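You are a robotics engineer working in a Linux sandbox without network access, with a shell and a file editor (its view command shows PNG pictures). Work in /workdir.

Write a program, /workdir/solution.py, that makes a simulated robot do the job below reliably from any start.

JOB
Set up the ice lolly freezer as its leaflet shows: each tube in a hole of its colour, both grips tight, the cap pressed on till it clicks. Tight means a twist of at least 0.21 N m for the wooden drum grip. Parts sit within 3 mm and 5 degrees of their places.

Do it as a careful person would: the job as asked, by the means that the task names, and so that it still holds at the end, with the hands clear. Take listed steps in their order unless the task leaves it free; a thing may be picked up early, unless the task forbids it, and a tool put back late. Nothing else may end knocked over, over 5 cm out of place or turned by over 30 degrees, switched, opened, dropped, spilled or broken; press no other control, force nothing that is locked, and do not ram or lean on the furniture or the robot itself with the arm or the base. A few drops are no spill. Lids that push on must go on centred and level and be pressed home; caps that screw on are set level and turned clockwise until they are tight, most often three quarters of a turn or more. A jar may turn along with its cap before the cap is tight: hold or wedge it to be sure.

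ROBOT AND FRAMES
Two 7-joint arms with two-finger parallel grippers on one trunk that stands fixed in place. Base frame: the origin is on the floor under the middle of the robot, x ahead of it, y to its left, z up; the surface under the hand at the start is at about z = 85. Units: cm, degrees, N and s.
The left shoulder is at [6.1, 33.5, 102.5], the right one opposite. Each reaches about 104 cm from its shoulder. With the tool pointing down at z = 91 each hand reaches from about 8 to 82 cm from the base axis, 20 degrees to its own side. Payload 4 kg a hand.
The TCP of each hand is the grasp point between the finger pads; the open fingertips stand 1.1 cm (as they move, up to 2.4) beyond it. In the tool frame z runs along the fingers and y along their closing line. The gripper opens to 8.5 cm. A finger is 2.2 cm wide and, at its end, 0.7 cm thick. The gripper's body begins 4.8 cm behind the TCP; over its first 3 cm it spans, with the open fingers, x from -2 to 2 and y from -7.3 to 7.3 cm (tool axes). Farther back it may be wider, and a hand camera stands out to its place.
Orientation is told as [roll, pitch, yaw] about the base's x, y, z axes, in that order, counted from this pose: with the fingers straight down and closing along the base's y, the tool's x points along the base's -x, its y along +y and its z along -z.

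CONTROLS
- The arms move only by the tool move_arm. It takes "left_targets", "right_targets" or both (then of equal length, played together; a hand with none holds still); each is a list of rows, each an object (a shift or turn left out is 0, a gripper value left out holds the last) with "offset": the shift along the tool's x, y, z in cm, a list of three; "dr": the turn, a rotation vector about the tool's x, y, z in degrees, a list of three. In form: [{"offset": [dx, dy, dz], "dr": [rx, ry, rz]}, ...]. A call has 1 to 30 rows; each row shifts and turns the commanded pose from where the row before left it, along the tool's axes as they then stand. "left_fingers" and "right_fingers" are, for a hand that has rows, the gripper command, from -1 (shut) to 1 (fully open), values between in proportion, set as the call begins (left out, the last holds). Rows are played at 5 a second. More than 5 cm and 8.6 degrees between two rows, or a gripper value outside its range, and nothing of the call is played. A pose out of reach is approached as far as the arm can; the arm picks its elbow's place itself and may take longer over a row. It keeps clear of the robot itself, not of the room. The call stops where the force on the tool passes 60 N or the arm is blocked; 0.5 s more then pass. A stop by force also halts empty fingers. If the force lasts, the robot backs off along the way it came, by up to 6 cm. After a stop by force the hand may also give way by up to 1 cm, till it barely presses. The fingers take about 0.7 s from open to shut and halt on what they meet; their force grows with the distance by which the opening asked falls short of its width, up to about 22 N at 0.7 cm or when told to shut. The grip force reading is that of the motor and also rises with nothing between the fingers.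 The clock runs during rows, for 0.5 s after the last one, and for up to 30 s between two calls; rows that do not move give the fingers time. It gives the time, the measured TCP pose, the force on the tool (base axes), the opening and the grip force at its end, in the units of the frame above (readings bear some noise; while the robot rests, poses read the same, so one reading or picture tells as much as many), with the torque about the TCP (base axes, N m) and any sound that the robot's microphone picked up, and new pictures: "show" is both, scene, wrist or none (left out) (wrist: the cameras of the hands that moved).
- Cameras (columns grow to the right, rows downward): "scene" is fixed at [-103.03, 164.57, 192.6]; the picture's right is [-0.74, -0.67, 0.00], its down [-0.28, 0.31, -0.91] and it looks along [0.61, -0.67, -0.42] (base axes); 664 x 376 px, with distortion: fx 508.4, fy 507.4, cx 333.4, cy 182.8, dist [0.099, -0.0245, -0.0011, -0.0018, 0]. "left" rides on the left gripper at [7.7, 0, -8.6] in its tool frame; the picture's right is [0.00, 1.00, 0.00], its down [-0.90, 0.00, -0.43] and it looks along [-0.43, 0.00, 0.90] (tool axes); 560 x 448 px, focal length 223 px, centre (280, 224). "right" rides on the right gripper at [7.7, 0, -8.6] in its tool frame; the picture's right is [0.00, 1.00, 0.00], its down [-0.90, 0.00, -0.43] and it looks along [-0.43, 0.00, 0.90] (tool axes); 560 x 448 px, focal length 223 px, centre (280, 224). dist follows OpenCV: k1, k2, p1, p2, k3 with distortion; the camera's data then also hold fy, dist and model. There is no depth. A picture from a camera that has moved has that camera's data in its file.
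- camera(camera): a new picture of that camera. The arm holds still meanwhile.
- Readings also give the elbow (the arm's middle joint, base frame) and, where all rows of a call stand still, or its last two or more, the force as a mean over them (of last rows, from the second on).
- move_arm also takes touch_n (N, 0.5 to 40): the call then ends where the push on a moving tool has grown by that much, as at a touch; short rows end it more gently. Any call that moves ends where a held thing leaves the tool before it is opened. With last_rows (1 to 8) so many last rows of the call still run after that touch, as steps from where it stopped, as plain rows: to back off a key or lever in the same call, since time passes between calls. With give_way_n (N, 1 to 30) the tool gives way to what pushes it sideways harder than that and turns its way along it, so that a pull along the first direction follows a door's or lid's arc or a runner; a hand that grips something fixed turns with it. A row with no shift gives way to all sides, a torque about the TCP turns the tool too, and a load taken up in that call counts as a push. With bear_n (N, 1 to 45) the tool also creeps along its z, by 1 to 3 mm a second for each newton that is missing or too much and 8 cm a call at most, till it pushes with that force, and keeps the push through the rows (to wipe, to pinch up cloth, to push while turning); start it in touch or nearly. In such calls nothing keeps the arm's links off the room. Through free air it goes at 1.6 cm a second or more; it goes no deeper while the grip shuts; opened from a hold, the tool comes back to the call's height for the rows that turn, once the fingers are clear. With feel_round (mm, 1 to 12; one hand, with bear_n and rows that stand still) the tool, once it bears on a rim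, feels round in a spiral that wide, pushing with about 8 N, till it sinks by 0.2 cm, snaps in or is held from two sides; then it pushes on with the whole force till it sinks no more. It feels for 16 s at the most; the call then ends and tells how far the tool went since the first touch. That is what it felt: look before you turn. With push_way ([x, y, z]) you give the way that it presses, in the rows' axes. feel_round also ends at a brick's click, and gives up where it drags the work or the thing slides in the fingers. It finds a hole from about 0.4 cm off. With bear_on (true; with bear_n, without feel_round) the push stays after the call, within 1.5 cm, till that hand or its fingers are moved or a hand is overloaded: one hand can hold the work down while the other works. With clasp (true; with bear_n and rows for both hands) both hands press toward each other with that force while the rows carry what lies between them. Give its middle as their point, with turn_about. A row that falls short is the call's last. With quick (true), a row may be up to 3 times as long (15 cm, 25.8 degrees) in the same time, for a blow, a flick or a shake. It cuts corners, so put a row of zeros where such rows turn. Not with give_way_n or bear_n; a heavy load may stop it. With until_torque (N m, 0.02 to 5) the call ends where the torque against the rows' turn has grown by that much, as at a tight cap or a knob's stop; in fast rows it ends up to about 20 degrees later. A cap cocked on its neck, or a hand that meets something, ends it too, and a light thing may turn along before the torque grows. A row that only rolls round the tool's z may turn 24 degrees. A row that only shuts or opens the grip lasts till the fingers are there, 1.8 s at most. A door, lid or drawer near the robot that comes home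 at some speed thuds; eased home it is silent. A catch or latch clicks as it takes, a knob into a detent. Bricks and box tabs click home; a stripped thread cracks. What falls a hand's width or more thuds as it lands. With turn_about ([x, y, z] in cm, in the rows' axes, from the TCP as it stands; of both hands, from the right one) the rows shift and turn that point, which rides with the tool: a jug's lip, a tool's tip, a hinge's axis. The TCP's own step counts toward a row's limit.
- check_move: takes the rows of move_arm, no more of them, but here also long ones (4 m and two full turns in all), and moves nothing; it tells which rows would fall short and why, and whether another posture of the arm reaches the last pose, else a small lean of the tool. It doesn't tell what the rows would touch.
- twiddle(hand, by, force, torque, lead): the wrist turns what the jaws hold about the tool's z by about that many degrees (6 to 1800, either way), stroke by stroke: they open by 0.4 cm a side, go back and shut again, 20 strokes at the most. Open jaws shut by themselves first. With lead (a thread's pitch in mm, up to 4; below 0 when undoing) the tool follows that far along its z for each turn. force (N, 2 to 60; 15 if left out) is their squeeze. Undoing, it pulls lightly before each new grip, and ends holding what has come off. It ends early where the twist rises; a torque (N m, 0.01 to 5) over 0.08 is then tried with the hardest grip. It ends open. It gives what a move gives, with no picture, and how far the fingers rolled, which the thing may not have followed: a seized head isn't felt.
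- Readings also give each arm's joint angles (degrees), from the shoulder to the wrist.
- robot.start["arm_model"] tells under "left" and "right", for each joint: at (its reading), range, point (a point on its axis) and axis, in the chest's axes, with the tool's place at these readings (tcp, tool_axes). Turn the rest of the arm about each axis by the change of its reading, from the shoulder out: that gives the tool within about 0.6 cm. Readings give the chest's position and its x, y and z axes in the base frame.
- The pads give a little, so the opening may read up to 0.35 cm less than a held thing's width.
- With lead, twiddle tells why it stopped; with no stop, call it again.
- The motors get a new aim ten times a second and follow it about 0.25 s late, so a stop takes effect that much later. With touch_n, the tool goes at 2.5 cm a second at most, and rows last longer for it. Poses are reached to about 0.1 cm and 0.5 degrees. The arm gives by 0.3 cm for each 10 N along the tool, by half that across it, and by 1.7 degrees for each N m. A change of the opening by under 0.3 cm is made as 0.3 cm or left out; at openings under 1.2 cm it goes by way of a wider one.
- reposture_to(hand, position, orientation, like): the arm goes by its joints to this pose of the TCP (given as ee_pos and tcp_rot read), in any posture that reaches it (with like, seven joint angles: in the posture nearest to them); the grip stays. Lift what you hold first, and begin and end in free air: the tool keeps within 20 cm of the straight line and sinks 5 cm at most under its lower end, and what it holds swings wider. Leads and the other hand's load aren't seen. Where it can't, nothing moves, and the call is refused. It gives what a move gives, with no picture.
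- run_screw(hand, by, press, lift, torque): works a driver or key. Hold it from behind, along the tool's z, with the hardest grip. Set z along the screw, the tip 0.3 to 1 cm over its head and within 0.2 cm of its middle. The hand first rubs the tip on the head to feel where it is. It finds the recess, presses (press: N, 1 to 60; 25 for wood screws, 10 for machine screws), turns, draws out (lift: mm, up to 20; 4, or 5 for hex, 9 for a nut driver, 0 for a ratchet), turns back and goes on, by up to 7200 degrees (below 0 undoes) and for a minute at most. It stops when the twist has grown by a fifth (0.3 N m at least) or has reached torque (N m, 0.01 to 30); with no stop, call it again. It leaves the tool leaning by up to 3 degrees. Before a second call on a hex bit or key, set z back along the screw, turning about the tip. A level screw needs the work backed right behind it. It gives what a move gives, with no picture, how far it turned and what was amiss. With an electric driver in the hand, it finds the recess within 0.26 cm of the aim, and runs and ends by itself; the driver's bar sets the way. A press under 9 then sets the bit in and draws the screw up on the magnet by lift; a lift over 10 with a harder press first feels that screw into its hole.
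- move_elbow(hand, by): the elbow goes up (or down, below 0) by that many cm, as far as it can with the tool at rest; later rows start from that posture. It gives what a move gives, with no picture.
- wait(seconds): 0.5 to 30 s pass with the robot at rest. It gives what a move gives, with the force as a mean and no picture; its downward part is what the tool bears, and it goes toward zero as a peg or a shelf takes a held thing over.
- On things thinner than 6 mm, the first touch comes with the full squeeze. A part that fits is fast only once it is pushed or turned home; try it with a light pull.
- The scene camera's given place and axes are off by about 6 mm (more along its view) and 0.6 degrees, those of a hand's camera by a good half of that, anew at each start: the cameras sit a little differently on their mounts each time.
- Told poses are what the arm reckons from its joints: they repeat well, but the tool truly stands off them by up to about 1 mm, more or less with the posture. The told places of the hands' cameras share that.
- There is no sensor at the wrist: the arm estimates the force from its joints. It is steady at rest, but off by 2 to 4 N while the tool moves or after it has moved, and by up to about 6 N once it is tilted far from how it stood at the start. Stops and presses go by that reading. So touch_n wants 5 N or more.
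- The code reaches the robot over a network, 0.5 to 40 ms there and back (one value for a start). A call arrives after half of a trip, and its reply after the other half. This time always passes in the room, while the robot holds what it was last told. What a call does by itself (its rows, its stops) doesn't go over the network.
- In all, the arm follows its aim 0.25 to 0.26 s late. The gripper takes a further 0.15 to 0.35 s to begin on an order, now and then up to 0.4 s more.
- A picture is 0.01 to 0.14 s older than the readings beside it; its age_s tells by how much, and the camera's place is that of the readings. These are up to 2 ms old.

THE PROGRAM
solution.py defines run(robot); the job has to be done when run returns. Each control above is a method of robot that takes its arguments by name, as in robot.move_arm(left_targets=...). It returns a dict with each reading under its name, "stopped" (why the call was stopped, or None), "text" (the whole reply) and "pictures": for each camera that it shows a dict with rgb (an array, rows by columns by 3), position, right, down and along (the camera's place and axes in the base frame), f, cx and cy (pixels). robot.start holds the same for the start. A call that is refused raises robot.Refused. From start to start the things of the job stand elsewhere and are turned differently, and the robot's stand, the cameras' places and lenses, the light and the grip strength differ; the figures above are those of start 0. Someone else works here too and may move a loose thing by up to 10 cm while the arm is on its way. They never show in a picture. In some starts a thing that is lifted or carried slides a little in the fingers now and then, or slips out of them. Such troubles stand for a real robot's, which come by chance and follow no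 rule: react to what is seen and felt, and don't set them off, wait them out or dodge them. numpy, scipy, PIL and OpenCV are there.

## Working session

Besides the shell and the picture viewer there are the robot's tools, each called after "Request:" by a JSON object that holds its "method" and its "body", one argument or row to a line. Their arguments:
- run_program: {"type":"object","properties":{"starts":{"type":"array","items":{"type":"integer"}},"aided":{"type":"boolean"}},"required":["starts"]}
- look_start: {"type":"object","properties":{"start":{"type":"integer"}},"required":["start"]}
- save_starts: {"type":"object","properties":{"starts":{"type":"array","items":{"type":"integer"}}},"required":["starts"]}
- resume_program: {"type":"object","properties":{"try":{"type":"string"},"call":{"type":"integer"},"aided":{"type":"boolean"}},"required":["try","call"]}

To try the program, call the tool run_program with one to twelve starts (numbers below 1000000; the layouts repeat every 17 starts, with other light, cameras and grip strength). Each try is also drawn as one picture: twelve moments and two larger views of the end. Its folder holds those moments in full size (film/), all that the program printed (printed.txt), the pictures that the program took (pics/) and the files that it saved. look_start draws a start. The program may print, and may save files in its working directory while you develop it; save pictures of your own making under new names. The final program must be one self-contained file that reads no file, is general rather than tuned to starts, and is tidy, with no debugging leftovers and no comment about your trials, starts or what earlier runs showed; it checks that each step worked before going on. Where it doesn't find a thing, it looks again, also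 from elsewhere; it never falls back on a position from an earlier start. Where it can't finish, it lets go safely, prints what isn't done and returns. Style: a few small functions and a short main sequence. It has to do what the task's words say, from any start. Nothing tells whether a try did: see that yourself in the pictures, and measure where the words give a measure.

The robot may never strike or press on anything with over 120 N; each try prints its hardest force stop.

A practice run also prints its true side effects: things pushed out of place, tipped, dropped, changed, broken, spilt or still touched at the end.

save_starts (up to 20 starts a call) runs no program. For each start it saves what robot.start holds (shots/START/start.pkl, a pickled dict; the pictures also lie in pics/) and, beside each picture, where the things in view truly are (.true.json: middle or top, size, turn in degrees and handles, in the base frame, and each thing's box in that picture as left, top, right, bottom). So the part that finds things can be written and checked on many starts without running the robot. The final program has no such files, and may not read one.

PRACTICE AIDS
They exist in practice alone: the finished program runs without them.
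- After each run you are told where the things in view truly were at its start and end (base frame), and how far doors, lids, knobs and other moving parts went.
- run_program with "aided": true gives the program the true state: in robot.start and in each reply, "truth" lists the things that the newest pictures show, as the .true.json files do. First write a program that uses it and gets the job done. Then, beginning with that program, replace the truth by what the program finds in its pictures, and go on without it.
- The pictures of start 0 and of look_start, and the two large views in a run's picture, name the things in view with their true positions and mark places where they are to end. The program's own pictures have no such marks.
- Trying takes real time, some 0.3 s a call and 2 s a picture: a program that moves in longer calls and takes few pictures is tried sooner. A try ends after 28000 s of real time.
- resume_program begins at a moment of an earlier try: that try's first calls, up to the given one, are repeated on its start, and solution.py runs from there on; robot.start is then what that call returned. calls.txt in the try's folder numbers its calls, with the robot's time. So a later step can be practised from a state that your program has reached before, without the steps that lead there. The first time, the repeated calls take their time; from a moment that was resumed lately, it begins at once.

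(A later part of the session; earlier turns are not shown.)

```bash
cd /workdir && ls && wc -l src/*.py && cat build.sh && cat src/a_geometry.py src/b_parts.py
```

```text
__pycache__
bak
base.py
build.sh
build_drops.sh
c1.py
c2.py
c3.py
c4.py
cal0.py
cal1.py
calL0.pkl
calR0.pkl
cases.py
dev.py
dl.sh
drops.py
e21.py
e22.py
e23.py
e24.py
e25.py
e26.py
e27.py
e28.py
e29.py
e30.py
e31.py
ed.py
f1.txt
f2.txt
fake.py
final_023.py
g57.pkl
geo.py
hooks.py
lg.sh
lv.py
m1.py
m2.py
m3.py
m4.py
m5.py
mm.py
mont.py
o1
o2
pics
raw.py
resume.py
runs
sh.sh
shots
solution.py
src
src_020
src_023
src_024
start0
survey.py
sv
t1.py
t10.py
t11.py
t12.py
t13.py
t14.py
t15.py
t16.py
t17.py
t18.py
t19.py
t2.py
t20.py
t21.py
t22.py
t23.py
t24.py
t25.py
t3.py
t4.py
t5.py
t6.py
t6.sh
t7.py
t8.py
t9.py
tr.sh
u1.py
u2.py
u3.py
u4.py
u5.py
u6.py
u7.py
u8.py
v
   73 src/a_geometry.py
  118 src/b_parts.py
  303 src/c_vision.py
  240 src/d_arm.py
  276 src/e_handling.py
  349 src/f_job.py
 1359 total
#!/bin/bash
cd /workdir; cat src/*.py > solution.py; [ "$1" = final ] || cat hooks.py >> solution.py; python -m py_compile solution.py && wc -l solution.py
"""Set up the ice lolly freezer in the order of its leaflet.

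Plate onto the studs, both grips screwed tight, salt basket, cap, red, green and orange tubes,
stick cup. Every part is found by fitting its outline to pictures from the hand cameras.
Lengths are in cm; a pose is a 4 x 4 matrix in the base frame.
"""
from contextlib import contextmanager, suppress
from dataclasses import dataclass, replace
from functools import partial
from itertools import product

import cv2
import numpy as np
from scipy.spatial.transform import Rotation

X, Y, UP = np.eye(3)
DOWN = np.diag([-1.0, 1.0, -1.0])     # the tool's axes at roll = pitch = yaw = 0


class Trouble(Exception):
    """A step did not go as it should."""


# ------------------------------------------------------------------ geometry

def unit(v):
    return v / (norm(v, keepdims=True) + 1e-12)


def dot(a, b):
    return (a * b).sum(-1)


def pose(place=(0, 0, 0), axes=np.eye(3)):
    place = np.asarray(place, float)
    result = np.zeros(np.broadcast_shapes(place.shape[:-1], axes.shape[:-2]) + (4, 4))
    result[..., :3, :3], result[..., :3, 3], result[..., 3, 3] = axes, place, 1
    return result


def frame(place, z, x):
    """The pose with this z axis and with its x axis as near to x as can be."""
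    z = unit(np.asarray(z, float))
    y = unit(np.cross(z, x))
    return pose(place, np.stack(np.broadcast_arrays(np.cross(y, z), y, z), -1))


def turn(axis, degrees):
    return pose(axes=Rotation.from_rotvec(np.multiply.outer(degrees, axis), degrees=True).as_matrix())


def heading(degrees):
    a = np.radians(degrees)
    return np.stack([np.cos(a), np.sin(a), 0 * a], -1)


def apply(poses, points):
    return points @ np.swapaxes(poses[..., :3, :3], -1, -2) + poses[..., None, :3, 3]


def nudge(step):
    """The pose of a small shift and rotation vector."""
    return pose(step[:3], Rotation.from_rotvec(step[3:]).as_matrix())


def strides(path):
    """The shifts and rotation vectors from each pose of a path to the next, in that pose's axes."""
    steps = inverse(path[:-1]) @ path[1:]
    return steps[:, :3, 3], Rotation.from_matrix(steps[:, :3, :3]).as_rotvec(degrees=True)


inverse, norm = np.linalg.inv, partial(np.linalg.norm, axis=-1)


# ------------------------------------------------------------------ the parts

STANCES = STANDS, LIES, UPTURNED = 1, 0, -1


@dataclass(frozen=True, eq=False)
class Kind:
    """A part's shape, with z along its axis."""
    name: str
    profile: tuple = ()       # (height, radius) corners of its turned body, from the foot up
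    colour: str = None
    painted: float = 0        # the body is bare steel up to this height
    lines: tuple = ()         # edges seen from above: (points, outward normals, colour within)
    extras: tuple = ()        # further blocks that it fills, see blocks
    lift: float = 0           # the height of its origin as it stands
    tips: tuple = ()          # heights that the fingertips may reach down to, taking it by its head
    tilts: tuple = (0,)       # the angles of its axis from upright at which it rests on a flat floor
    waists: tuple = ()        # heights at which it may be taken as it lies

    @property
    def length(self):
        return max((s for s, _ in self.profile), default=0)

    @property
    def girth(self):
        return max((r for _, r in self.profile), default=1)

    def radius(self, height):
        return np.interp(height, *zip(*self.profile))

    @property
    def blocks(self):
        """Upright boxes with round corners: x, y, bottom, top, half length, half width, added radius."""
        pairs = zip(self.profile, self.profile[1:])
        return [(0, 0, s0, s1, 0, 0, max(r0, r1)) for (s0, r0), (s1, r1) in pairs if s1 > s0] + [*self.extras]


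@dataclass(eq=False)
class Thing:
    kind: Kind
    pose: np.ndarray
    score: float = 0          # how well the pictures bore it out
    sunk: float = -np.inf     # it is hidden up to this height

    def point(self, height):
        return self.pose[:3, 3] + height * self.pose[:3, 2]

    @property
    def middle(self):
        return self.point(self.kind.length / 2)

    @property
    def stance(self):
        return round(self.pose[2, 2])

    @property
    def lying(self):
        return self.stance == LIES

    @property
    def leaning(self):
        return abs(self.pose[2, 2]) < 0.999


def ring(centre, radius, colour=None, arc=(0, 360), count=36):
    """A level circle; with a radius below 0 the colour lies outside it."""
    normals = heading(np.linspace(*arc, count, endpoint=False))
    return np.asarray(centre) + radius * normals, normals, colour


def edges(start, end, normal):
    """A straight edge and its twin across the middle."""
    return [(side * np.linspace(start, end, 12), side * np.tile(normal, (12, 1)), None) for side in (1, -1)]


TABLE_TOP, BOARD_TOP, RACK_TOP, PLATE_TOP = 85, 85.8, 90.4, 98.6
HOLE_ANGLES = 15 + 30 * np.arange(12)
HOLES = list(zip(7.3 * heading(HOLE_ANGLES), ['red', 'green', 'orange', 'orange', 'green', 'red'] * 2))
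RACK_HOLES = [np.array([x, y, 0]) for x in (-5, 0, 5) for y in (-7.5, -2.5, 2.5, 7.5)]
STUD_TOPS = [np.array([x, 0, 1.4]) for x in (13, -13)]             # in the plate's axes
HOLDER_TOPS = [12.5 * heading(a) - 6.2 * UP for a in (-45, 135)]   # likewise; it is at one of them

TABLE = Kind('table', extras=((50, 0, 75, TABLE_TOP, 35, 150, 0),))
SHOULDER = Kind('shoulder', extras=((0, 0, -30, 35, 0, 0, 5.5),))
BOARD = (6, 28, -5.4, -4.6, 17, 40, 0)       # a block in the rack's axes
RACK = Kind('rack', lift=4.6,
            lines=(*(ring(hole, 1.2, count=12) for hole in RACK_HOLES),
                   *edges((7.5, -9, 0), (7.5, 9, 0), X), *edges((-7, 10, 0), (7, 10, 0), Y)),
            extras=((0, 0, -4.6, 0, 7.5, 10, 0), BOARD,
                    (12.5, 6.5, -4.6, -3, 0, 0, 0.35), (12.5, 0.5, -4.6, -3, 0, 0, 0.35)))   # and pegs
DRUM = Kind('drum', lift=12.4,
            lines=(ring((0, 0, 0), 10.1, count=72), *edges((10.8, 1.6, 0), (14.3, 1.6, 0), Y),
                   *edges((10.8, -1.6, 0), (14.3, -1.6, 0), -Y), *edges((14.6, -1.3, 0), (14.6, 1.3, 0), X)),
            extras=((0, 0, -12.4, 0, 0, 0, 10.2), (0, 0, -0.5, 0, 14.6, 1.6, 0),
                    *((x, 0, 0, 1.8, 0, 0, 0.4) for x, _, _ in STUD_TOPS),
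                    *((x, y, -12.4, -5.9, 0, 0, 2.45) for x, y, _ in HOLDER_TOPS)))
STUD = Kind('stud', lines=(ring((0, 0, 0), 0.32, 'white', count=24),))
NECK = Kind('neck', lines=(ring((0, 0, 0), -1.75, 'white'),))
HOLDER = Kind('holder', lines=(ring((0, 0, 0), 2.45, 'white'), ring((0, 0, 0), -2.05, 'white')))
PLATE = Kind('plate', ((0, 0), (0, 2.5), (2, 2.5), (2, 0)), lift=0.3, tips=(0.35,),
             lines=tuple(ring(hole, 1.74, colour + ' ring', (angle + 40, angle + 340), 15)
                         for (hole, colour), angle in zip(HOLES, HOLE_ANGLES)),
             extras=((0, 0, -0.3, 0, 0, 0, 10.3), (0, 0, -0.3, 0, 13, 0, 1.5)))
GRIP = Kind('grip', ((0, 0), (0, 1.15), (1.25, 1.15), (2.5, 1.31), (4, 1.4), (6.9, 1.4), (7.4, 1.28),
                     (7.78, 1), (7.95, 0.6), (7.95, 0)), 'brown', 1.25,
            tips=(4.8, 5.5), tilts=(0, 90), waists=(2.6, 3.2, 4.2, 5.2))
BASKET = Kind('basket', ((0, 0), (0, 1.45), (0.6, 1.9), (6.1, 1.9), (6.1, 2.5), (6.4, 2.5), (6.4, 1.9),
                         (7.7, 1.9), (7.7, 0)), 'white', lines=(ring((0, 0, 7.7), -1.75, 'white'),),
              tips=(6.55,), tilts=(0, 83.8, 180), waists=(3.2, 2.2))
CAP = Kind('cap', ((0, 0), (0, 2.35), (1.68, 2.35), (1.68, 0)), 'blue', tips=(0.45,), tilts=(0, 90, 180))
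CUP = Kind('cup', ((0, 0), (0, 1.9), (6.5, 1.9), (6.5, 0)), 'yellow', tips=(5.1,),
           extras=((0, 0, 6.5, 11, 0, 0, 1.5),), tilts=(0, 90), waists=(2, 1.3))
TUBES = [Kind(colour + ' tube', ((0, 0), (0, 0.65), (0.3, 0.9), (0.9, 1.1), (8.4, 1.1), (8.4, 1.5), (8.7, 1.5),
                                 (8.7, 1.2), (11, 1.2), (11, 0)), colour, 8.4, (ring((0, 0, 11), 1, 'dark'),),
              tips=(9,), tilts=(0, 86.9), waists=(5.5, 4, 2.5))
         for colour in ('red', 'green', 'orange')]
```

```bash
cd /workdir && cat src/c_vision.py
```

```text
# ------------------------------------------------------------------ seeing

HUES = {'red': (3, 11), 'orange': (24, 6), 'green': (120, 45), 'brown': (21, 5), 'yellow': (46, 8), 'blue': (208, 25),
        'red ring': (-3, 7), 'orange ring': (21, 7), 'green ring': (120, 45)}       # degrees: middle and spread


def likeness(rgb, colour):
    """How well pixels match a part's colour, from 0 to 1."""
    hue, saturation, value = np.moveaxis(cv2.cvtColor(rgb.clip(0, 1), cv2.COLOR_RGB2HSV), -1, 0)
    if colour == 'dark':
        return np.clip((0.55 - value) / 0.25, 0, 1)
    if colour in ('white', 'steel'):
        return np.clip((0.42 - saturation) / 0.15, 0, 1) * np.clip(value / 0.15 - 1, colour == 'steel', 1)
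    middle, spread = HUES[colour]
    off = (hue - middle + 180) % 360 - 180
    return np.exp(-0.5 * (off / spread) ** 2) * np.clip(saturation / 0.1 - 1, 0, 1) * np.clip(value / 0.06 - 1, 0, 1)


class Picture:
    """A white-balanced picture of a hand camera, with the camera's pose."""

    def __init__(self, raw, mount, opening=8.5):
        self.told = pose(raw['position'], np.stack([raw['right'], raw['down'], raw['along']], -1))
        self.focus, self.centre = raw['f'], np.array([raw['cx'], raw['cy']])
        self.mount = mount            # the camera's correction, shared by all its pictures
        self.opening = opening
        rgb = raw['rgb'].astype(np.float32) / 255
        top = rgb.max(-1)
        grey = rgb[(top > 0.27) & (top < 0.96) & (rgb.min(-1) > 0.75 * top)]
        self.rgb = rgb / np.median(grey / grey.mean(1, keepdims=True), 0) if len(grey) > 500 else rgb

    @property
    def pose(self):
        return self.told @ self.mount

    @property
    def eye(self):
        return self.pose[:3, 3]

    def project(self, points):
        camera = self.pose
        local = (points - camera[:3, 3]) @ camera[:3, :3]
        return self.centre + self.focus * local[..., :2] / np.maximum(local[..., 2:], 1e-3)

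    def shows(self, points):
        """Whether points lie in the picture and not behind the fingers."""
        u, v = np.moveaxis((self.project(points) - self.centre) / self.focus, -1, 0)
        depth = (points - self.eye) @ self.pose[:3, 2]
        between = (v < 0.7) & (abs(u) * np.minimum(depth, 13.7) < self.opening / 2 + 0.35)
        return (abs(u) < 1.23) & (v > -0.98) & ((v < 0.1) | between)

    def sample(self, pixels):
        return cv2.remap(self.rgb, pixels.astype(np.float32), None, cv2.INTER_CUBIC)


def silhouette(kind, eye):
    """Points, tangents and normals of the turned body's outline as seen from eye, in its own axes."""
    corners = np.array(kind.profile, float)
    knots = np.vstack([np.linspace(a, b, int(abs(b - a)[0] / 0.25) + 1, endpoint=False)
                       for a, b in zip(corners, corners[1:])] + [corners[-1]])
    out = heading(np.arange(0, 360, 7.5))
    grid = knots[:, :1, None] * UP + knots[:, 1:, None] * out
    along, around = unit(np.diff(grid, axis=0)), np.cross(UP, out) + 0 * grid[1:]
    normals, middles = np.cross(around, along), (grid[1:] + grid[:-1]) / 2
    facing = dot(normals, eye - middles)
    side = (facing > 0) & ((np.roll(facing, 1, 1) <= 0) | (np.roll(facing, -1, 1) <= 0))
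    rim = (facing[1:] > 0) != (facing[:-1] > 0)
    points = np.vstack([middles[side], grid[1:-1][rim]])
    rays = eye - points
    sticks = [np.linspace((low, r), (high, 0.6 * r), 8) for _, _, low, high, _, _, r in kind.extras]
    knots = np.vstack([knots, *sticks])
    reach = (knots[:, :1] - points[:, 2]) / (rays[:, 2] + 1e-9)
    passing = norm(points[:, :2] + reach[..., None] * rays[:, :2])
    alike = (knots[:, :1] >= kind.painted) == (points[:, 2] >= kind.painted)      # no edge shows against these
    seen = ~(((reach > 0) | alike) & (passing < knots[:, 1:] - 0.03)).any(0)
    return (points[seen], np.vstack([along[side], around[1:][rim]])[seen],
            np.vstack([normals[side], (normals[1:] + normals[:-1])[rim]])[seen])


def outline(thing, eye):
    """Points, tangents, outward normals and colours of the edges that should show from eye."""
    kind, eye = thing.kind, apply(inverse(thing.pose), eye[None])[0]
    parts = [(points, np.cross(UP, normals), normals, np.full(len(points), colour))
             for points, normals, colour in kind.lines if not kind.colour or unit(eye - points[0])[2] > 0.4]
    if kind.colour:
        points, tangents, normals = silhouette(kind, eye)
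        parts.append((points, tangents, normals, np.where(points[:, 2] >= kind.painted, kind.colour, None)))
    points, tangents, normals, colours = map(np.concatenate, zip(*parts))
    points, tangents, normals, colours = (a[points[:, 2] >= thing.sunk] for a in (points, tangents, normals, colours))
    axes = thing.pose[:3, :3].T
    return apply(thing.pose, points), tangents @ axes, normals @ axes, colours


def evidence(thing, picture, reach):
    """For each outline point: the picture's normal there, the offset of the best edge and its weight."""
    points, tangents, normals, colours = outline(thing, picture.eye)
    pixels = picture.project(points)
    shown = picture.shows(points)
    if shown.sum() < max(len(points) / 2, 8):
        return None
    points, tangents, normals, colours, pixels = (a[shown] for a in (points, tangents, normals, colours, pixels))
    along = unit(picture.project(points + 0.01 * tangents) - pixels)
    across = along[:, ::-1] * [1, -1]
    across *= np.sign(dot(across, picture.project(points + 0.01 * normals) - pixels))[:, None]
    width = max(0.9, reach * picture.focus / norm(points - picture.eye).mean())
    steps = 0.5 * np.arange(-int(4 * width) - 5, int(4 * width) + 6)
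    line = pixels[:, None] + steps[:, None] * across[:, None]
    left, right = picture.sample(line + 0.7 * along[:, None]), picture.sample(line - 0.7 * along[:, None])
    strip = (left + right) / 2
    jump = norm(strip[:, 5:-3] - strip[:, 3:-5])
    skew = norm(left - right)[:, 4:-4]
    weight = jump ** 2 / (jump ** 2 + 2 * skew ** 2 + 0.03 ** 2 + (0.25 * jump.max(1, keepdims=True)) ** 2)
    for colour in set(colours) - {None}:
        like = likeness(strip[colours == colour], colour)
        within = np.maximum(like, np.pad(like, ((0, 0), (3, 0)), 'edge')[:, :-3])
        weight[colours == colour] *= (0.1 + 0.9 * within[:, :-8]) * (1 - 0.4 * like[:, 8:])
    before, middle, after = jump[:, :-2], jump[:, 1:-1], jump[:, 2:]
    offset = steps[5:-5] + 0.25 * (after - before) / np.maximum(2 * middle - before - after, 1e-6)
    weight = weight[:, 1:-1] * ((middle >= before) & (middle > after)) * np.exp(-0.5 * (offset / width) ** 2)
    best = np.arange(len(points)), weight.argmax(1)
    return points, across, offset[best] * (weight[best] > 0), weight[best]


def markings(thing, picture):
    """How well a thing shows its colour and, if it lies, the paint or sticks that tell its head, from 0 to 1."""
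    kind, axis = thing.kind, thing.pose[:3, 2]
    across = unit(np.cross(picture.eye - thing.middle, axis))
    match = 0.4 if kind in TUBES and sleeve_colour(thing, picture) != kind.colour else 1
    if thing.lying and kind.extras:
        heights = kind.length + np.linspace(1, 3.5, 6)[:, None, None]
        rgb = picture.sample(picture.project(thing.point(heights) + np.linspace(-1.8, 1.8, 19)[:, None] * across))
        match = min(1, 0.3 + 6 * norm(np.diff(rgb.mean(0), axis=0)).mean())
    elif thing.lying and kind.painted:
        for colour, low, high in (('steel', 0, kind.painted), (kind.colour, kind.painted, kind.length)):
            heights = np.linspace(low + 0.4, high - 0.4, 12)[None, :, None]
            points = thing.point(heights) + kind.radius(heights) * np.cross(axis, across)
            match *= min(1, 0.2 + 1.6 * likeness(picture.sample(picture.project(points)), colour).mean())
    return match


def sleeve_colour(tube, picture):
    """The colour that a tube's sleeve shows. Faces that are lit from above look redder."""
    axis = tube.pose[:3, 2]
    across = unit(np.cross(picture.eye - tube.middle, axis))
    arc = 1.2 * heading(np.linspace(-40, 40, 5))[:, :2] @ [np.cross(axis, across), across]
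    rgb = picture.sample(picture.project(tube.point(np.linspace(9.1, 10.6, 6)[:, None, None]) + arc))
    hue = np.median((cv2.cvtColor(rgb.clip(0, 1), cv2.COLOR_RGB2HSV)[..., 0] + 90) % 360 - 90)
    return 'red' if hue < 11 + 6 * axis[2] ** 2 else 'orange' if hue < 55 else 'green'


def support(thing, pictures, reach=0):
    """How well the better half of the pictures bear out the thing's outline, from 0 to 1."""
    scores = []
    for picture in pictures:
        if found := evidence(thing, picture, reach):
            _, across, _, weight = found
            sides = np.clip(across @ heading(np.arange(0, 360, 60))[:, :2].T, 0, 1) ** 4 + 1e-3
            scores.append(np.exp(np.log(weight @ sides / sides.sum(0) + 0.02).mean()) * markings(thing, picture))
    scores.sort(reverse=True)
    count = max(min(len(pictures), 2), (len(scores) + 1) // 2)
    return sum(scores[:count]) / count


def fit(thing, pictures, spread, axes=np.eye(3), reaches=(0.4, 0.3, 0.2, 0.1, 0, 0)):
    """Move the thing onto its edges in the pictures.

    spread tells how far it may be off: three shifts and three turns (rad) about the given axes,
    and, where the camera's mount is to be found too, six more for that.
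    """
    spread = np.r_[spread, np.zeros(12 - len(spread))]
    thing, total = replace(thing), np.zeros(12)
    for reach in reaches:
        pivot = pose(thing.middle, axes)
        normal, pull = np.eye(12), -total
        for picture in pictures:
            if not (found := evidence(thing, picture, reach)):
                continue
            points, across, offset, weight = found
            moves = []
            for about, sign in ((pivot, 1), (picture.pose, -1)):
                moves += [sign * axis + 0 * points for axis in about[:3, :3].T]
                moves += [sign * np.cross(axis, points - about[:3, 3]) for axis in about[:3, :3].T]
            slope = dot(picture.project(points + 1e-3 * np.array(moves)) - picture.project(points), across).T
            slope *= 1e3 * spread
            normal += slope.T * weight @ slope
            pull += slope.T * weight @ offset
        step = np.linalg.solve(normal, pull)
        total += step
        thing.pose = pivot @ nudge((step * spread)[:6]) @ inverse(pivot) @ thing.pose
        pictures[0].mount[:] = pictures[0].mount @ nudge((step * spread)[6:])
    thing.score = support(thing, pictures)
    return thing


def doubled(vectors):
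    """Plane vectors with their angle doubled, so that opposite ones agree."""
    x, y = vectors[..., 0], vectors[..., 1]
    return np.stack([x * x - y * y, 2 * x * y], -1)


def level_maps(pictures, grid, colours):
    """What the pictures show on a level grid of points: the edges' direction, and each colour."""
    total, count = 0, 0
    for picture in pictures:
        rgb, shown = picture.sample(picture.project(grid)), picture.shows(grid)[..., None]
        slopes = np.stack(np.gradient(rgb, axis=(0, 1)), -1)
        edges = doubled(slopes).sum(2) / ((slopes ** 2).sum((2, 3))[..., None] + 0.035 ** 2)
        total += shown * np.dstack([edges] + [likeness(rgb, colour) for colour in colours])
        count += shown
    return (total / np.maximum(count, 1.5)).astype(np.float32)


def resting(kind, floor, tilt):
    """A thing over the origin that rests at a tilt on a floor of that height."""
    cos, sin, _ = heading(tilt)
    lowest = min((s * cos - r * sin for s, r in kind.profile), default=0) - kind.lift
    return Thing(kind, pose((-sin * kind.length / 2, 0, floor - lowest)) @ turn(Y, tilt))


def rests(kinds, floors):
    return [(kind, floor, tilt) for kind, floor in product(kinds, floors) for tilt in kind.tilts]


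def guesses(model, pictures, area, count, cell=0.18):
    """The shifts and turns of a resting thing, within an area (two corners), that the pictures are most like."""
    kind, rest = model.kind, model.pose
    points, _, normals, colours = outline(model, rest[:3, 3] + 1e3 * UP + 1e-3)
    level = model.middle[2] if model.lying else points[:, 2].max()
    near = abs(points[:, 2] - level) < 1.6
    points, normals, colours = points[near, :2], unit(normals[near, :2]), colours[near]
    names, size = sorted(set(colours) - {None}), norm(points).max()
    half = int(size / cell) + 5
    x, y = (np.arange(low - half * cell, high + half * cell, cell) for low, high in zip(*area))
    maps = level_maps(pictures, np.stack(np.meshgrid(x, y, level, indexing='ij'), -1)[:, :, 0], names)

    def match(channels, places, values):
        stamp = np.zeros((2 * half + 1, 2 * half + 1, values.shape[1]), np.float32)
        np.add.at(stamp, tuple(np.round(places / cell + half).astype(int).T), values)
        return cv2.matchTemplate(channels, cv2.GaussianBlur(stamp, (0, 0), 0.7), cv2.TM_CCORR)

    yaws, responses = np.arange(0, 360, 45 / size) if size > 3 or model.leaning else [0], []
    for yaw in yaws:
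        p, n = (a @ turn(UP, yaw)[:2, :2].T for a in (points, normals))
        responses.append(match(maps[..., :2], p, doubled(n) / len(p)))
        if names:
            paint = (colours[:, None] == names) / (colours != None).sum()
            contrast = match(maps[..., 2:], np.vstack([p - 0.4 * n, p + 0.5 * n]), np.vstack([paint, -paint]))
            responses[-1] *= 0.2 + contrast.clip(0, 0.5)
    best, which = np.max(responses, 0), np.argmax(responses, 0)
    peaks = sorted(np.argwhere(best == cv2.dilate(best, np.ones((11, 11)))), key=lambda at: -best[tuple(at)])
    return [Thing(kind, pose((x[i + half], y[j + half], 0)) @ turn(UP, yaws[which[i, j]]) @ rest, best[i, j])
            for i, j in peaks[:count]]


STANDING, LYING = (1, 1, 0.5, 0, 0, 0.1), (1, 1, 0.5, 0.03, 0.03, 0.2)       # spreads for fit
PROPPED = (1, 1, 0.5, 0.2, 0.2, 0.2)
MOUNT = (0.3, 0.3, 0.4, 0.006, 0.006, 0.006)
FROM_AFAR = (0.7, 0.5, 0.3, 0.2, 0.1, 0, 0)       # reaches for a fit that starts far off
SURE, LIKELY = 0.33, 0.25        # scores to act on: for a thing that is searched for, and one that is expected
FAINT = 0.16                     # under this score a thing is not there


def end_matches(cap, pictures):
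    """In what share of the pictures the cap's end looks as it should: the top plain, the open end shaded."""
    disc, votes = np.linspace(0.3, 1.8, 6)[:, None, None] * heading(np.arange(0, 360, 30)), [0.5]
    for picture in pictures:
        facing = unit(picture.eye - cap.middle) @ cap.pose[:3, 2]
        face = apply(cap.pose, disc + CAP.length * (facing > 0) * UP)
        if abs(facing) > 0.3 and picture.shows(face).all():
            shade = picture.sample(picture.project(face)).sum(-1)
            votes.append((shade.std() < 0.1 * shade.mean()) == (facing > 0))
    return np.mean(votes)


def find(candidates, pictures, area, count=14, least=SURE):
    """The things in an area, the surest first. candidates: triples of a kind, a floor and a tilt."""
    found = []
    for kind, floor, tilt in candidates:
        propped = tilt not in kind.tilts
        spread = PROPPED if propped else LYING if tilt % 180 else STANDING
        for guess in guesses(resting(kind, floor, tilt), pictures, area, 6 if propped else count):
            flipped = pose(guess.middle) @ turn(UP, 180) @ pose(-guess.middle) @ guess.pose
            for start in [guess] + guess.lying * [replace(guess, pose=flipped)]:
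                if support(start, pictures, 0.3) > 0.7 * least:
                    thing = fit(fit(start, pictures, spread) if propped else start, pictures, spread)
                    thing.score *= (1 + end_matches(thing, pictures)) / 2 if kind is CAP else 1
                    thing.score *= 0.85 if propped else 1
                    rise = abs(thing.middle - start.middle)[2]
                    if thing.score > least and rise < (1.2 if propped else 0.7 if kind.colour else 2):
                        found.append(thing)
    kept = []
    for thing in sorted(found, key=lambda thing: -thing.score):
        if not any(overlap(thing, other) for other in kept):
            kept.append(thing)
    return kept


def overlap(one, other):
    """Whether the axes of two things run so near each other that only one of them can be real."""
    a, b = (thing.point(np.linspace(1, thing.kind.length - 1, 12)[:, None]) for thing in (one, other))
    return norm(a[:, None] - b).min() < 0.6 * (one.kind.girth + other.kind.girth)
```

```bash
cd /workdir && cat src/d_arm.py
```

```text
# ------------------------------------------------------------------ the arms

CAMERA = np.array([7.7, 0, -8.6])         # in the tool's axes
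UPPER_ARM, FOREARM, WRIST = 42.1, 31.4, 31
FREE_AIR = 109            # above this height the hand may swing
DETOURS = ((4, 0), (8, 0), (11, 0), (4, 7), (8, 7), (11, 7), (14, 7),
           (8, 14), (14, 14), (20, 22))   # up, and in toward the shoulder


def finger_tips(opening):
    """How far the fingertips stand beyond the TCP."""
    return np.interp(opening, (3, 5, 7, 8.5), (2.4, 2.15, 1.7, 1.1))


def hand_balls(opening):
    """Balls (x, y, z, radius) that fill the gripper, its camera and the wrist, in the tool's axes."""
    tips, half = finger_tips(opening), opening / 2
    side = [(x, half + 0.35, tips - 0.35, 0.36) for x in (-0.75, 0, 0.75)]
    side += [(x, half + 0.6, tips - back, 0.62) for x in (-0.5, 0.5) for back in (1.2, 2.1, 3)]
    side += [(x, y, z, r) for x in (-0.45, 0.45) for y, z, r in (
        (half + 1.8, tips - 4.8, 1.2), (0.6 * half + 3.1, -4.8, 1.5), (0.3 * half + 4.5, -7.5, 1.55))]
    side += [(x, y, -5.8, 1.15) for x in (-1.1, 1.1) for y in (0.75, 2.5)] + [(0, 1.8, -7, 2.1), (8.2, 1, -10.3, 1.8)]
    middle = [(5, 0, -12.5, 2), (0, 0, -12, 3.9), (0, 0, -20, 6), (0, 0, -29, 5.5)]
    return np.vstack([side, np.multiply(side, (1, -1, 1, 1)), middle])


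def skin(thing):
    """Balls of no size all over a thing."""
    out = heading(np.arange(0, 360, 30))
    points = [(x, y, z) + np.sign(out.round(3)) * (long, wide, 0) + radius * out
              for x, y, low, high, long, wide, radius in thing.kind.blocks for z in np.r_[low:high:2.5, high]]
    return np.pad(apply(thing.pose, np.vstack(points)), ((0, 0), (0, 1)))


def gaps(tools, balls, things):
    """For each block of the things and each tool pose, the gap to the balls that ride with the tool."""
    result = []
    for thing in things:
        x, y, z = np.moveaxis(apply(inverse(thing.pose) @ tools, balls[:, :3]), -1, 0)
        for x0, y0, low, high, long, wide, radius in thing.kind.blocks:
            aside = np.hypot((abs(x - x0) - long).clip(0), (abs(y - y0) - wide).clip(0)) - radius
            above = np.maximum(low - z, z - high)
            gap = np.hypot(aside.clip(0), above.clip(0)) + np.maximum(aside, above).clip(max=0)
            result.append((gap - balls[:, 3]).min(-1))
    return np.array(result)


def crowding(tools, balls, things):
    """A cost that grows as the hand comes near things, without end where it would touch one."""
    gap = gaps(tools, balls, things)
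    return np.where(gap > 0.2, np.exp(-gap.clip(0) / 0.45), np.inf).sum(0)


def angle_about(axis, a, b):
    return np.degrees(np.arctan2(dot(np.cross(a, b), axis), dot(a, b)))


class Arm:
    """One arm: where it is, what it holds, and its moves."""

    def __init__(self, robot, side, things):
        self.robot, self.side, self.things = robot, side, things
        self.sign = 1 if side == 'left' else -1
        self.shoulder = np.array([6.1, 33.5 * self.sign, 102.5])
        self.home = frame((35, 56 * self.sign, 120), -UP, X)
        self.mount = np.eye(4)
        self.held = None          # a Thing whose pose is in the tool's axes
        self.interim = False      # see Grasp
        self.other, self.found = None, []
        self.tried = []           # tool poses at which it has reached for loose things
        self.read(robot.start)
        self.aim, self.opening = self.pose, self.width

    def read(self, reply):
        self.reply = reply
        axes = Rotation.from_euler('xyz', reply[self.side + '_tcp_rot'], degrees=True).as_matrix() @ DOWN
        self.pose = pose(reply[self.side + '_ee_pos'], axes)
        self.joints = np.array(reply[self.side + '_joint angles'])
        self.width = reply[self.side + '_gripper_width']

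    def call(self, control, **arguments):
        """Run a control; tell why it stopped early, if it did."""
        self.read(getattr(self.robot, control)(**arguments))
        if self.reply['stopped']:
            self.aim = self.pose
        if self.held and self.width < self.opening - 0.8:
            name, self.held, self.opening = self.held.kind.name, None, self.width
            raise Trouble(f'the {name} has left the fingers')
        return self.reply['stopped']

    def rows(self, rows, **options):
        return self.call('move_arm', **{self.side + '_targets': rows}, **options)

    def fingers(self, opening):
        self.rows([{}], **{self.side + '_fingers': float(np.clip(opening / 4.25 - 1, -1, 1))})
        self.opening = self.width

    def picture(self):
        self.rows([{}])
        self.aim = self.pose
        return Picture(self.robot.camera(camera=self.side)['pictures'][self.side], self.mount, self.width)

    def posture(self, tools):
        """The joint angles that reach tool poses with the elbow up, without the third, which is 0 then."""
        z = tools[..., :3, 2]
        span = tools[..., :3, 3] - WRIST * z - self.shoulder
        distance, hinge = norm(span, keepdims=True), unit(np.cross(UP, span))
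        cosine = ((UPPER_ARM ** 2 + distance ** 2 - FOREARM ** 2) / (2 * UPPER_ARM * distance)).clip(-1, 1)
        upper = cosine * unit(span) + np.sqrt(1 - cosine ** 2) * np.cross(unit(span), hinge)
        fore = unit(span - UPPER_ARM * upper)
        bend = unit(np.cross(fore, z))
        return np.stack([angle_about(UP, Y, hinge), angle_about(hinge, UP, upper), angle_about(hinge, upper, fore),
                         angle_about(fore, hinge, bend), angle_about(bend, fore, z),
                         angle_about(z, -bend, tools[..., :3, 1])], -1)

    def tool_at(self, postures):
        result = pose(self.shoulder)
        for axis, angle, length in zip((UP, Y, Y, UP, Y, UP), postures.T, (0, UPPER_ARM, FOREARM, 0, WRIST, 0)):
            result = result @ turn(axis, angle) @ pose(length * UP)
        return result @ turn(UP, 180)

    def strain(self, tools):
        """A cost that grows near the joints' limits, without end beyond them."""
        joints = self.posture(tools)
        room = np.minimum(joints - (-120, -100, 24, -150, 12, -168), (120, 100, 140, 150, 113, 168) - joints)
        return np.where(room > 0, 0.3 * np.exp(-room.clip(0) / 8), np.inf).sum(-1)

    def obstacles(self, parked=False):
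        """All that the hand has to keep clear of, the other arm's hand and shoulder included."""
        other = self.other
        hand = Kind('hand', extras=[(x, y, z - r, z + r, 0, 0, r) for x, y, z, r in hand_balls(other.opening)])
        return self.things + [Thing(hand, other.home if parked else other.pose), Thing(SHOULDER, pose(other.shoulder))]

    def ways(self, ends):
        """Lists of tool poses that lead from one end to the other: direct, lifted, or with the arm leant back."""
        inward = unit((self.shoulder - ends[:, :3, 3]) * (1, 1, 0))
        raised = [pose(rise * UP + pull * inward) @ ends for rise, pull in DETOURS]
        raised += [self.tool_at(self.posture(ends) - (0, back, 0, 0, 0, 0)) for back in (8, 16, 24)]
        ways = [[]] + [stops for first, last in raised for stops in ([last], [first], [first, last])]
        return [way for way in (np.array(stops + [ends[1]]) for stops in ways) if np.isfinite(self.strain(way)).all()]

    def route(self, goal):
        """Postures to go by, so that hand and load keep clear, the more so the farther they are from the ends."""
        balls = np.vstack([hand_balls(self.opening)] + ([skin(self.held)] if self.held else []))
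        ends, obstacles = np.array([self.aim, goal]), self.obstacles() + ([self.other.load] if self.other.held else [])
        at_ends = gaps(ends, balls, obstacles)[:, None] - 0.25
        start = self.posture(self.aim)
        start[-1] += 360 * round((self.sign * self.joints[-1] - start[-1]) / 360)
        least, best = np.inf, None
        for way in self.ways(ends):
            chain = np.vstack([start, self.posture(way)])
            path = self.tool_at(np.linspace(chain[:-1], chain[1:], 40).reshape(-1, 6))
            gap, far = gaps(path, balls, obstacles), norm(path[:, None, :3, 3] - ends[:, :3, 3])
            needed = (at_ends + 0.02 * far).min(-1).clip(max=0.8)
            wanted = (at_ends + 0.2 * far).min(-1).clip(max=3)
            lack = (wanted - gap).max()
            if lack < least - 0.1 and (gap > needed).all() and path[:, 2, 3].min() > ends[:, 2, 3].min() - 3:
                least, best = lack, chain
            if least < 0.1:
                break
        if best is None:
            raise Trouble('there is no clear way for the hand')
        return best

    def follow(self, path, touch=None):
        """Play tool poses as rows; tell whether a touch ended it."""
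        rows = [{'offset': shift.tolist(), 'dr': spin.tolist()}
                for shift, spin in zip(*strides(np.concatenate([[self.aim], path])))]
        for first in range(0, len(rows), 30):
            if stopped := self.rows(rows[first:first + 30], **({'touch_n': touch} if touch else {})):
                if touch:
                    return True
                raise Trouble(f'the arm was stopped: {stopped}')
        self.aim = path[-1]
        if norm((self.pose - self.aim)[:3, 3]) > (1.5 if touch else 0.8):
            self.aim = self.pose
            raise Trouble('the hand fell short')
        return False

    def raise_elbow(self):
        """Bring the arm back toward the posture that moves are planned in, if it has drifted from it."""
        _, lean, twist, *_ = self.joints
        if abs(twist) > 60 and lean < 15:
            if self.pose[2, 3] > FREE_AIR and not self.held:
                like = np.insert(self.posture(self.pose) * (-self.sign, 1, 1, self.sign, 1, self.sign), 2, 0)
                with suppress(self.robot.Refused):
                    self.call('reposture_to', hand=self.side, position=list(self.reply[self.side + '_ee_pos']),
                              orientation=list(self.reply[self.side + '_tcp_rot']), like=like.tolist())
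                self.aim = self.pose
        elif abs(twist) > 20:
            self.call('move_elbow', hand=self.side, by=25)

    def fly(self, goal):
        """Go through free air to a tool pose, the joints turning evenly."""
        self.raise_elbow()
        chain = self.route(goal)
        for start, end in zip(chain, chain[1:]):
            shifts, spins = strides(self.tool_at(np.linspace(start, end, 21)))
            count = int(20 * max(norm(shifts).max() / 4, norm(spins).max() / 7.5)) + 1
            self.follow(self.tool_at(np.linspace(start, end, count + 1)[1:]))

    def slide(self, goal, step=2.0, touch=None):
        """Go straight to a tool pose, step cm a row; tell whether a touch ended it."""
        (shift,), (spin,) = strides(np.array([self.aim, goal]))
        shares = np.linspace(0, 1, int(max(norm(shift) / step, norm(spin) / 4)) + 2)[1:]
        return self.follow(self.aim @ pose(np.outer(shares, shift)) @ turn(spin, shares), touch)

    def shift(self, offset, step=2.0, touch=None):
        return self.slide(pose(offset) @ self.aim, step, touch)

    @property
    def load(self):
        """The held thing, in the base frame."""
        return replace(self.held, pose=self.pose @ self.held.pose)

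    @property
    def parked(self):
        return norm((self.pose - self.home)[:3, 3]) < 1

    def park(self):
        if not self.parked:
            self.fly(self.home)

    def bearing(self, point):
        return angle_about(UP, X, point - self.shoulder)

    def look(self, target, distance, lean=0, facing=0):
        """A picture of a point from above, with the camera on the hand's side given by facing if it can be."""
        self.other.park()
        tilts, turns = np.mgrid[0:55:5, -180:180:15].reshape(2, -1)
        z = unit(np.tan(np.radians(tilts))[:, None] * unit((target - self.shoulder) * (1, 1, 0)) + lean - UP)
        tools = frame(target - distance * z, z, heading(facing + turns)) @ pose(-CAMERA)
        cost = 0.03 * tilts + 0.01 * abs(turns) + self.strain(tools)
        cost += crowding(tools, hand_balls(self.opening) + (0, 0, 0, 1.5), self.obstacles())
        if np.isinf(cost.min()):
            raise Trouble('a place cannot be looked at')
        self.fly(tools[cost.argmin()])
        return self.picture()
```

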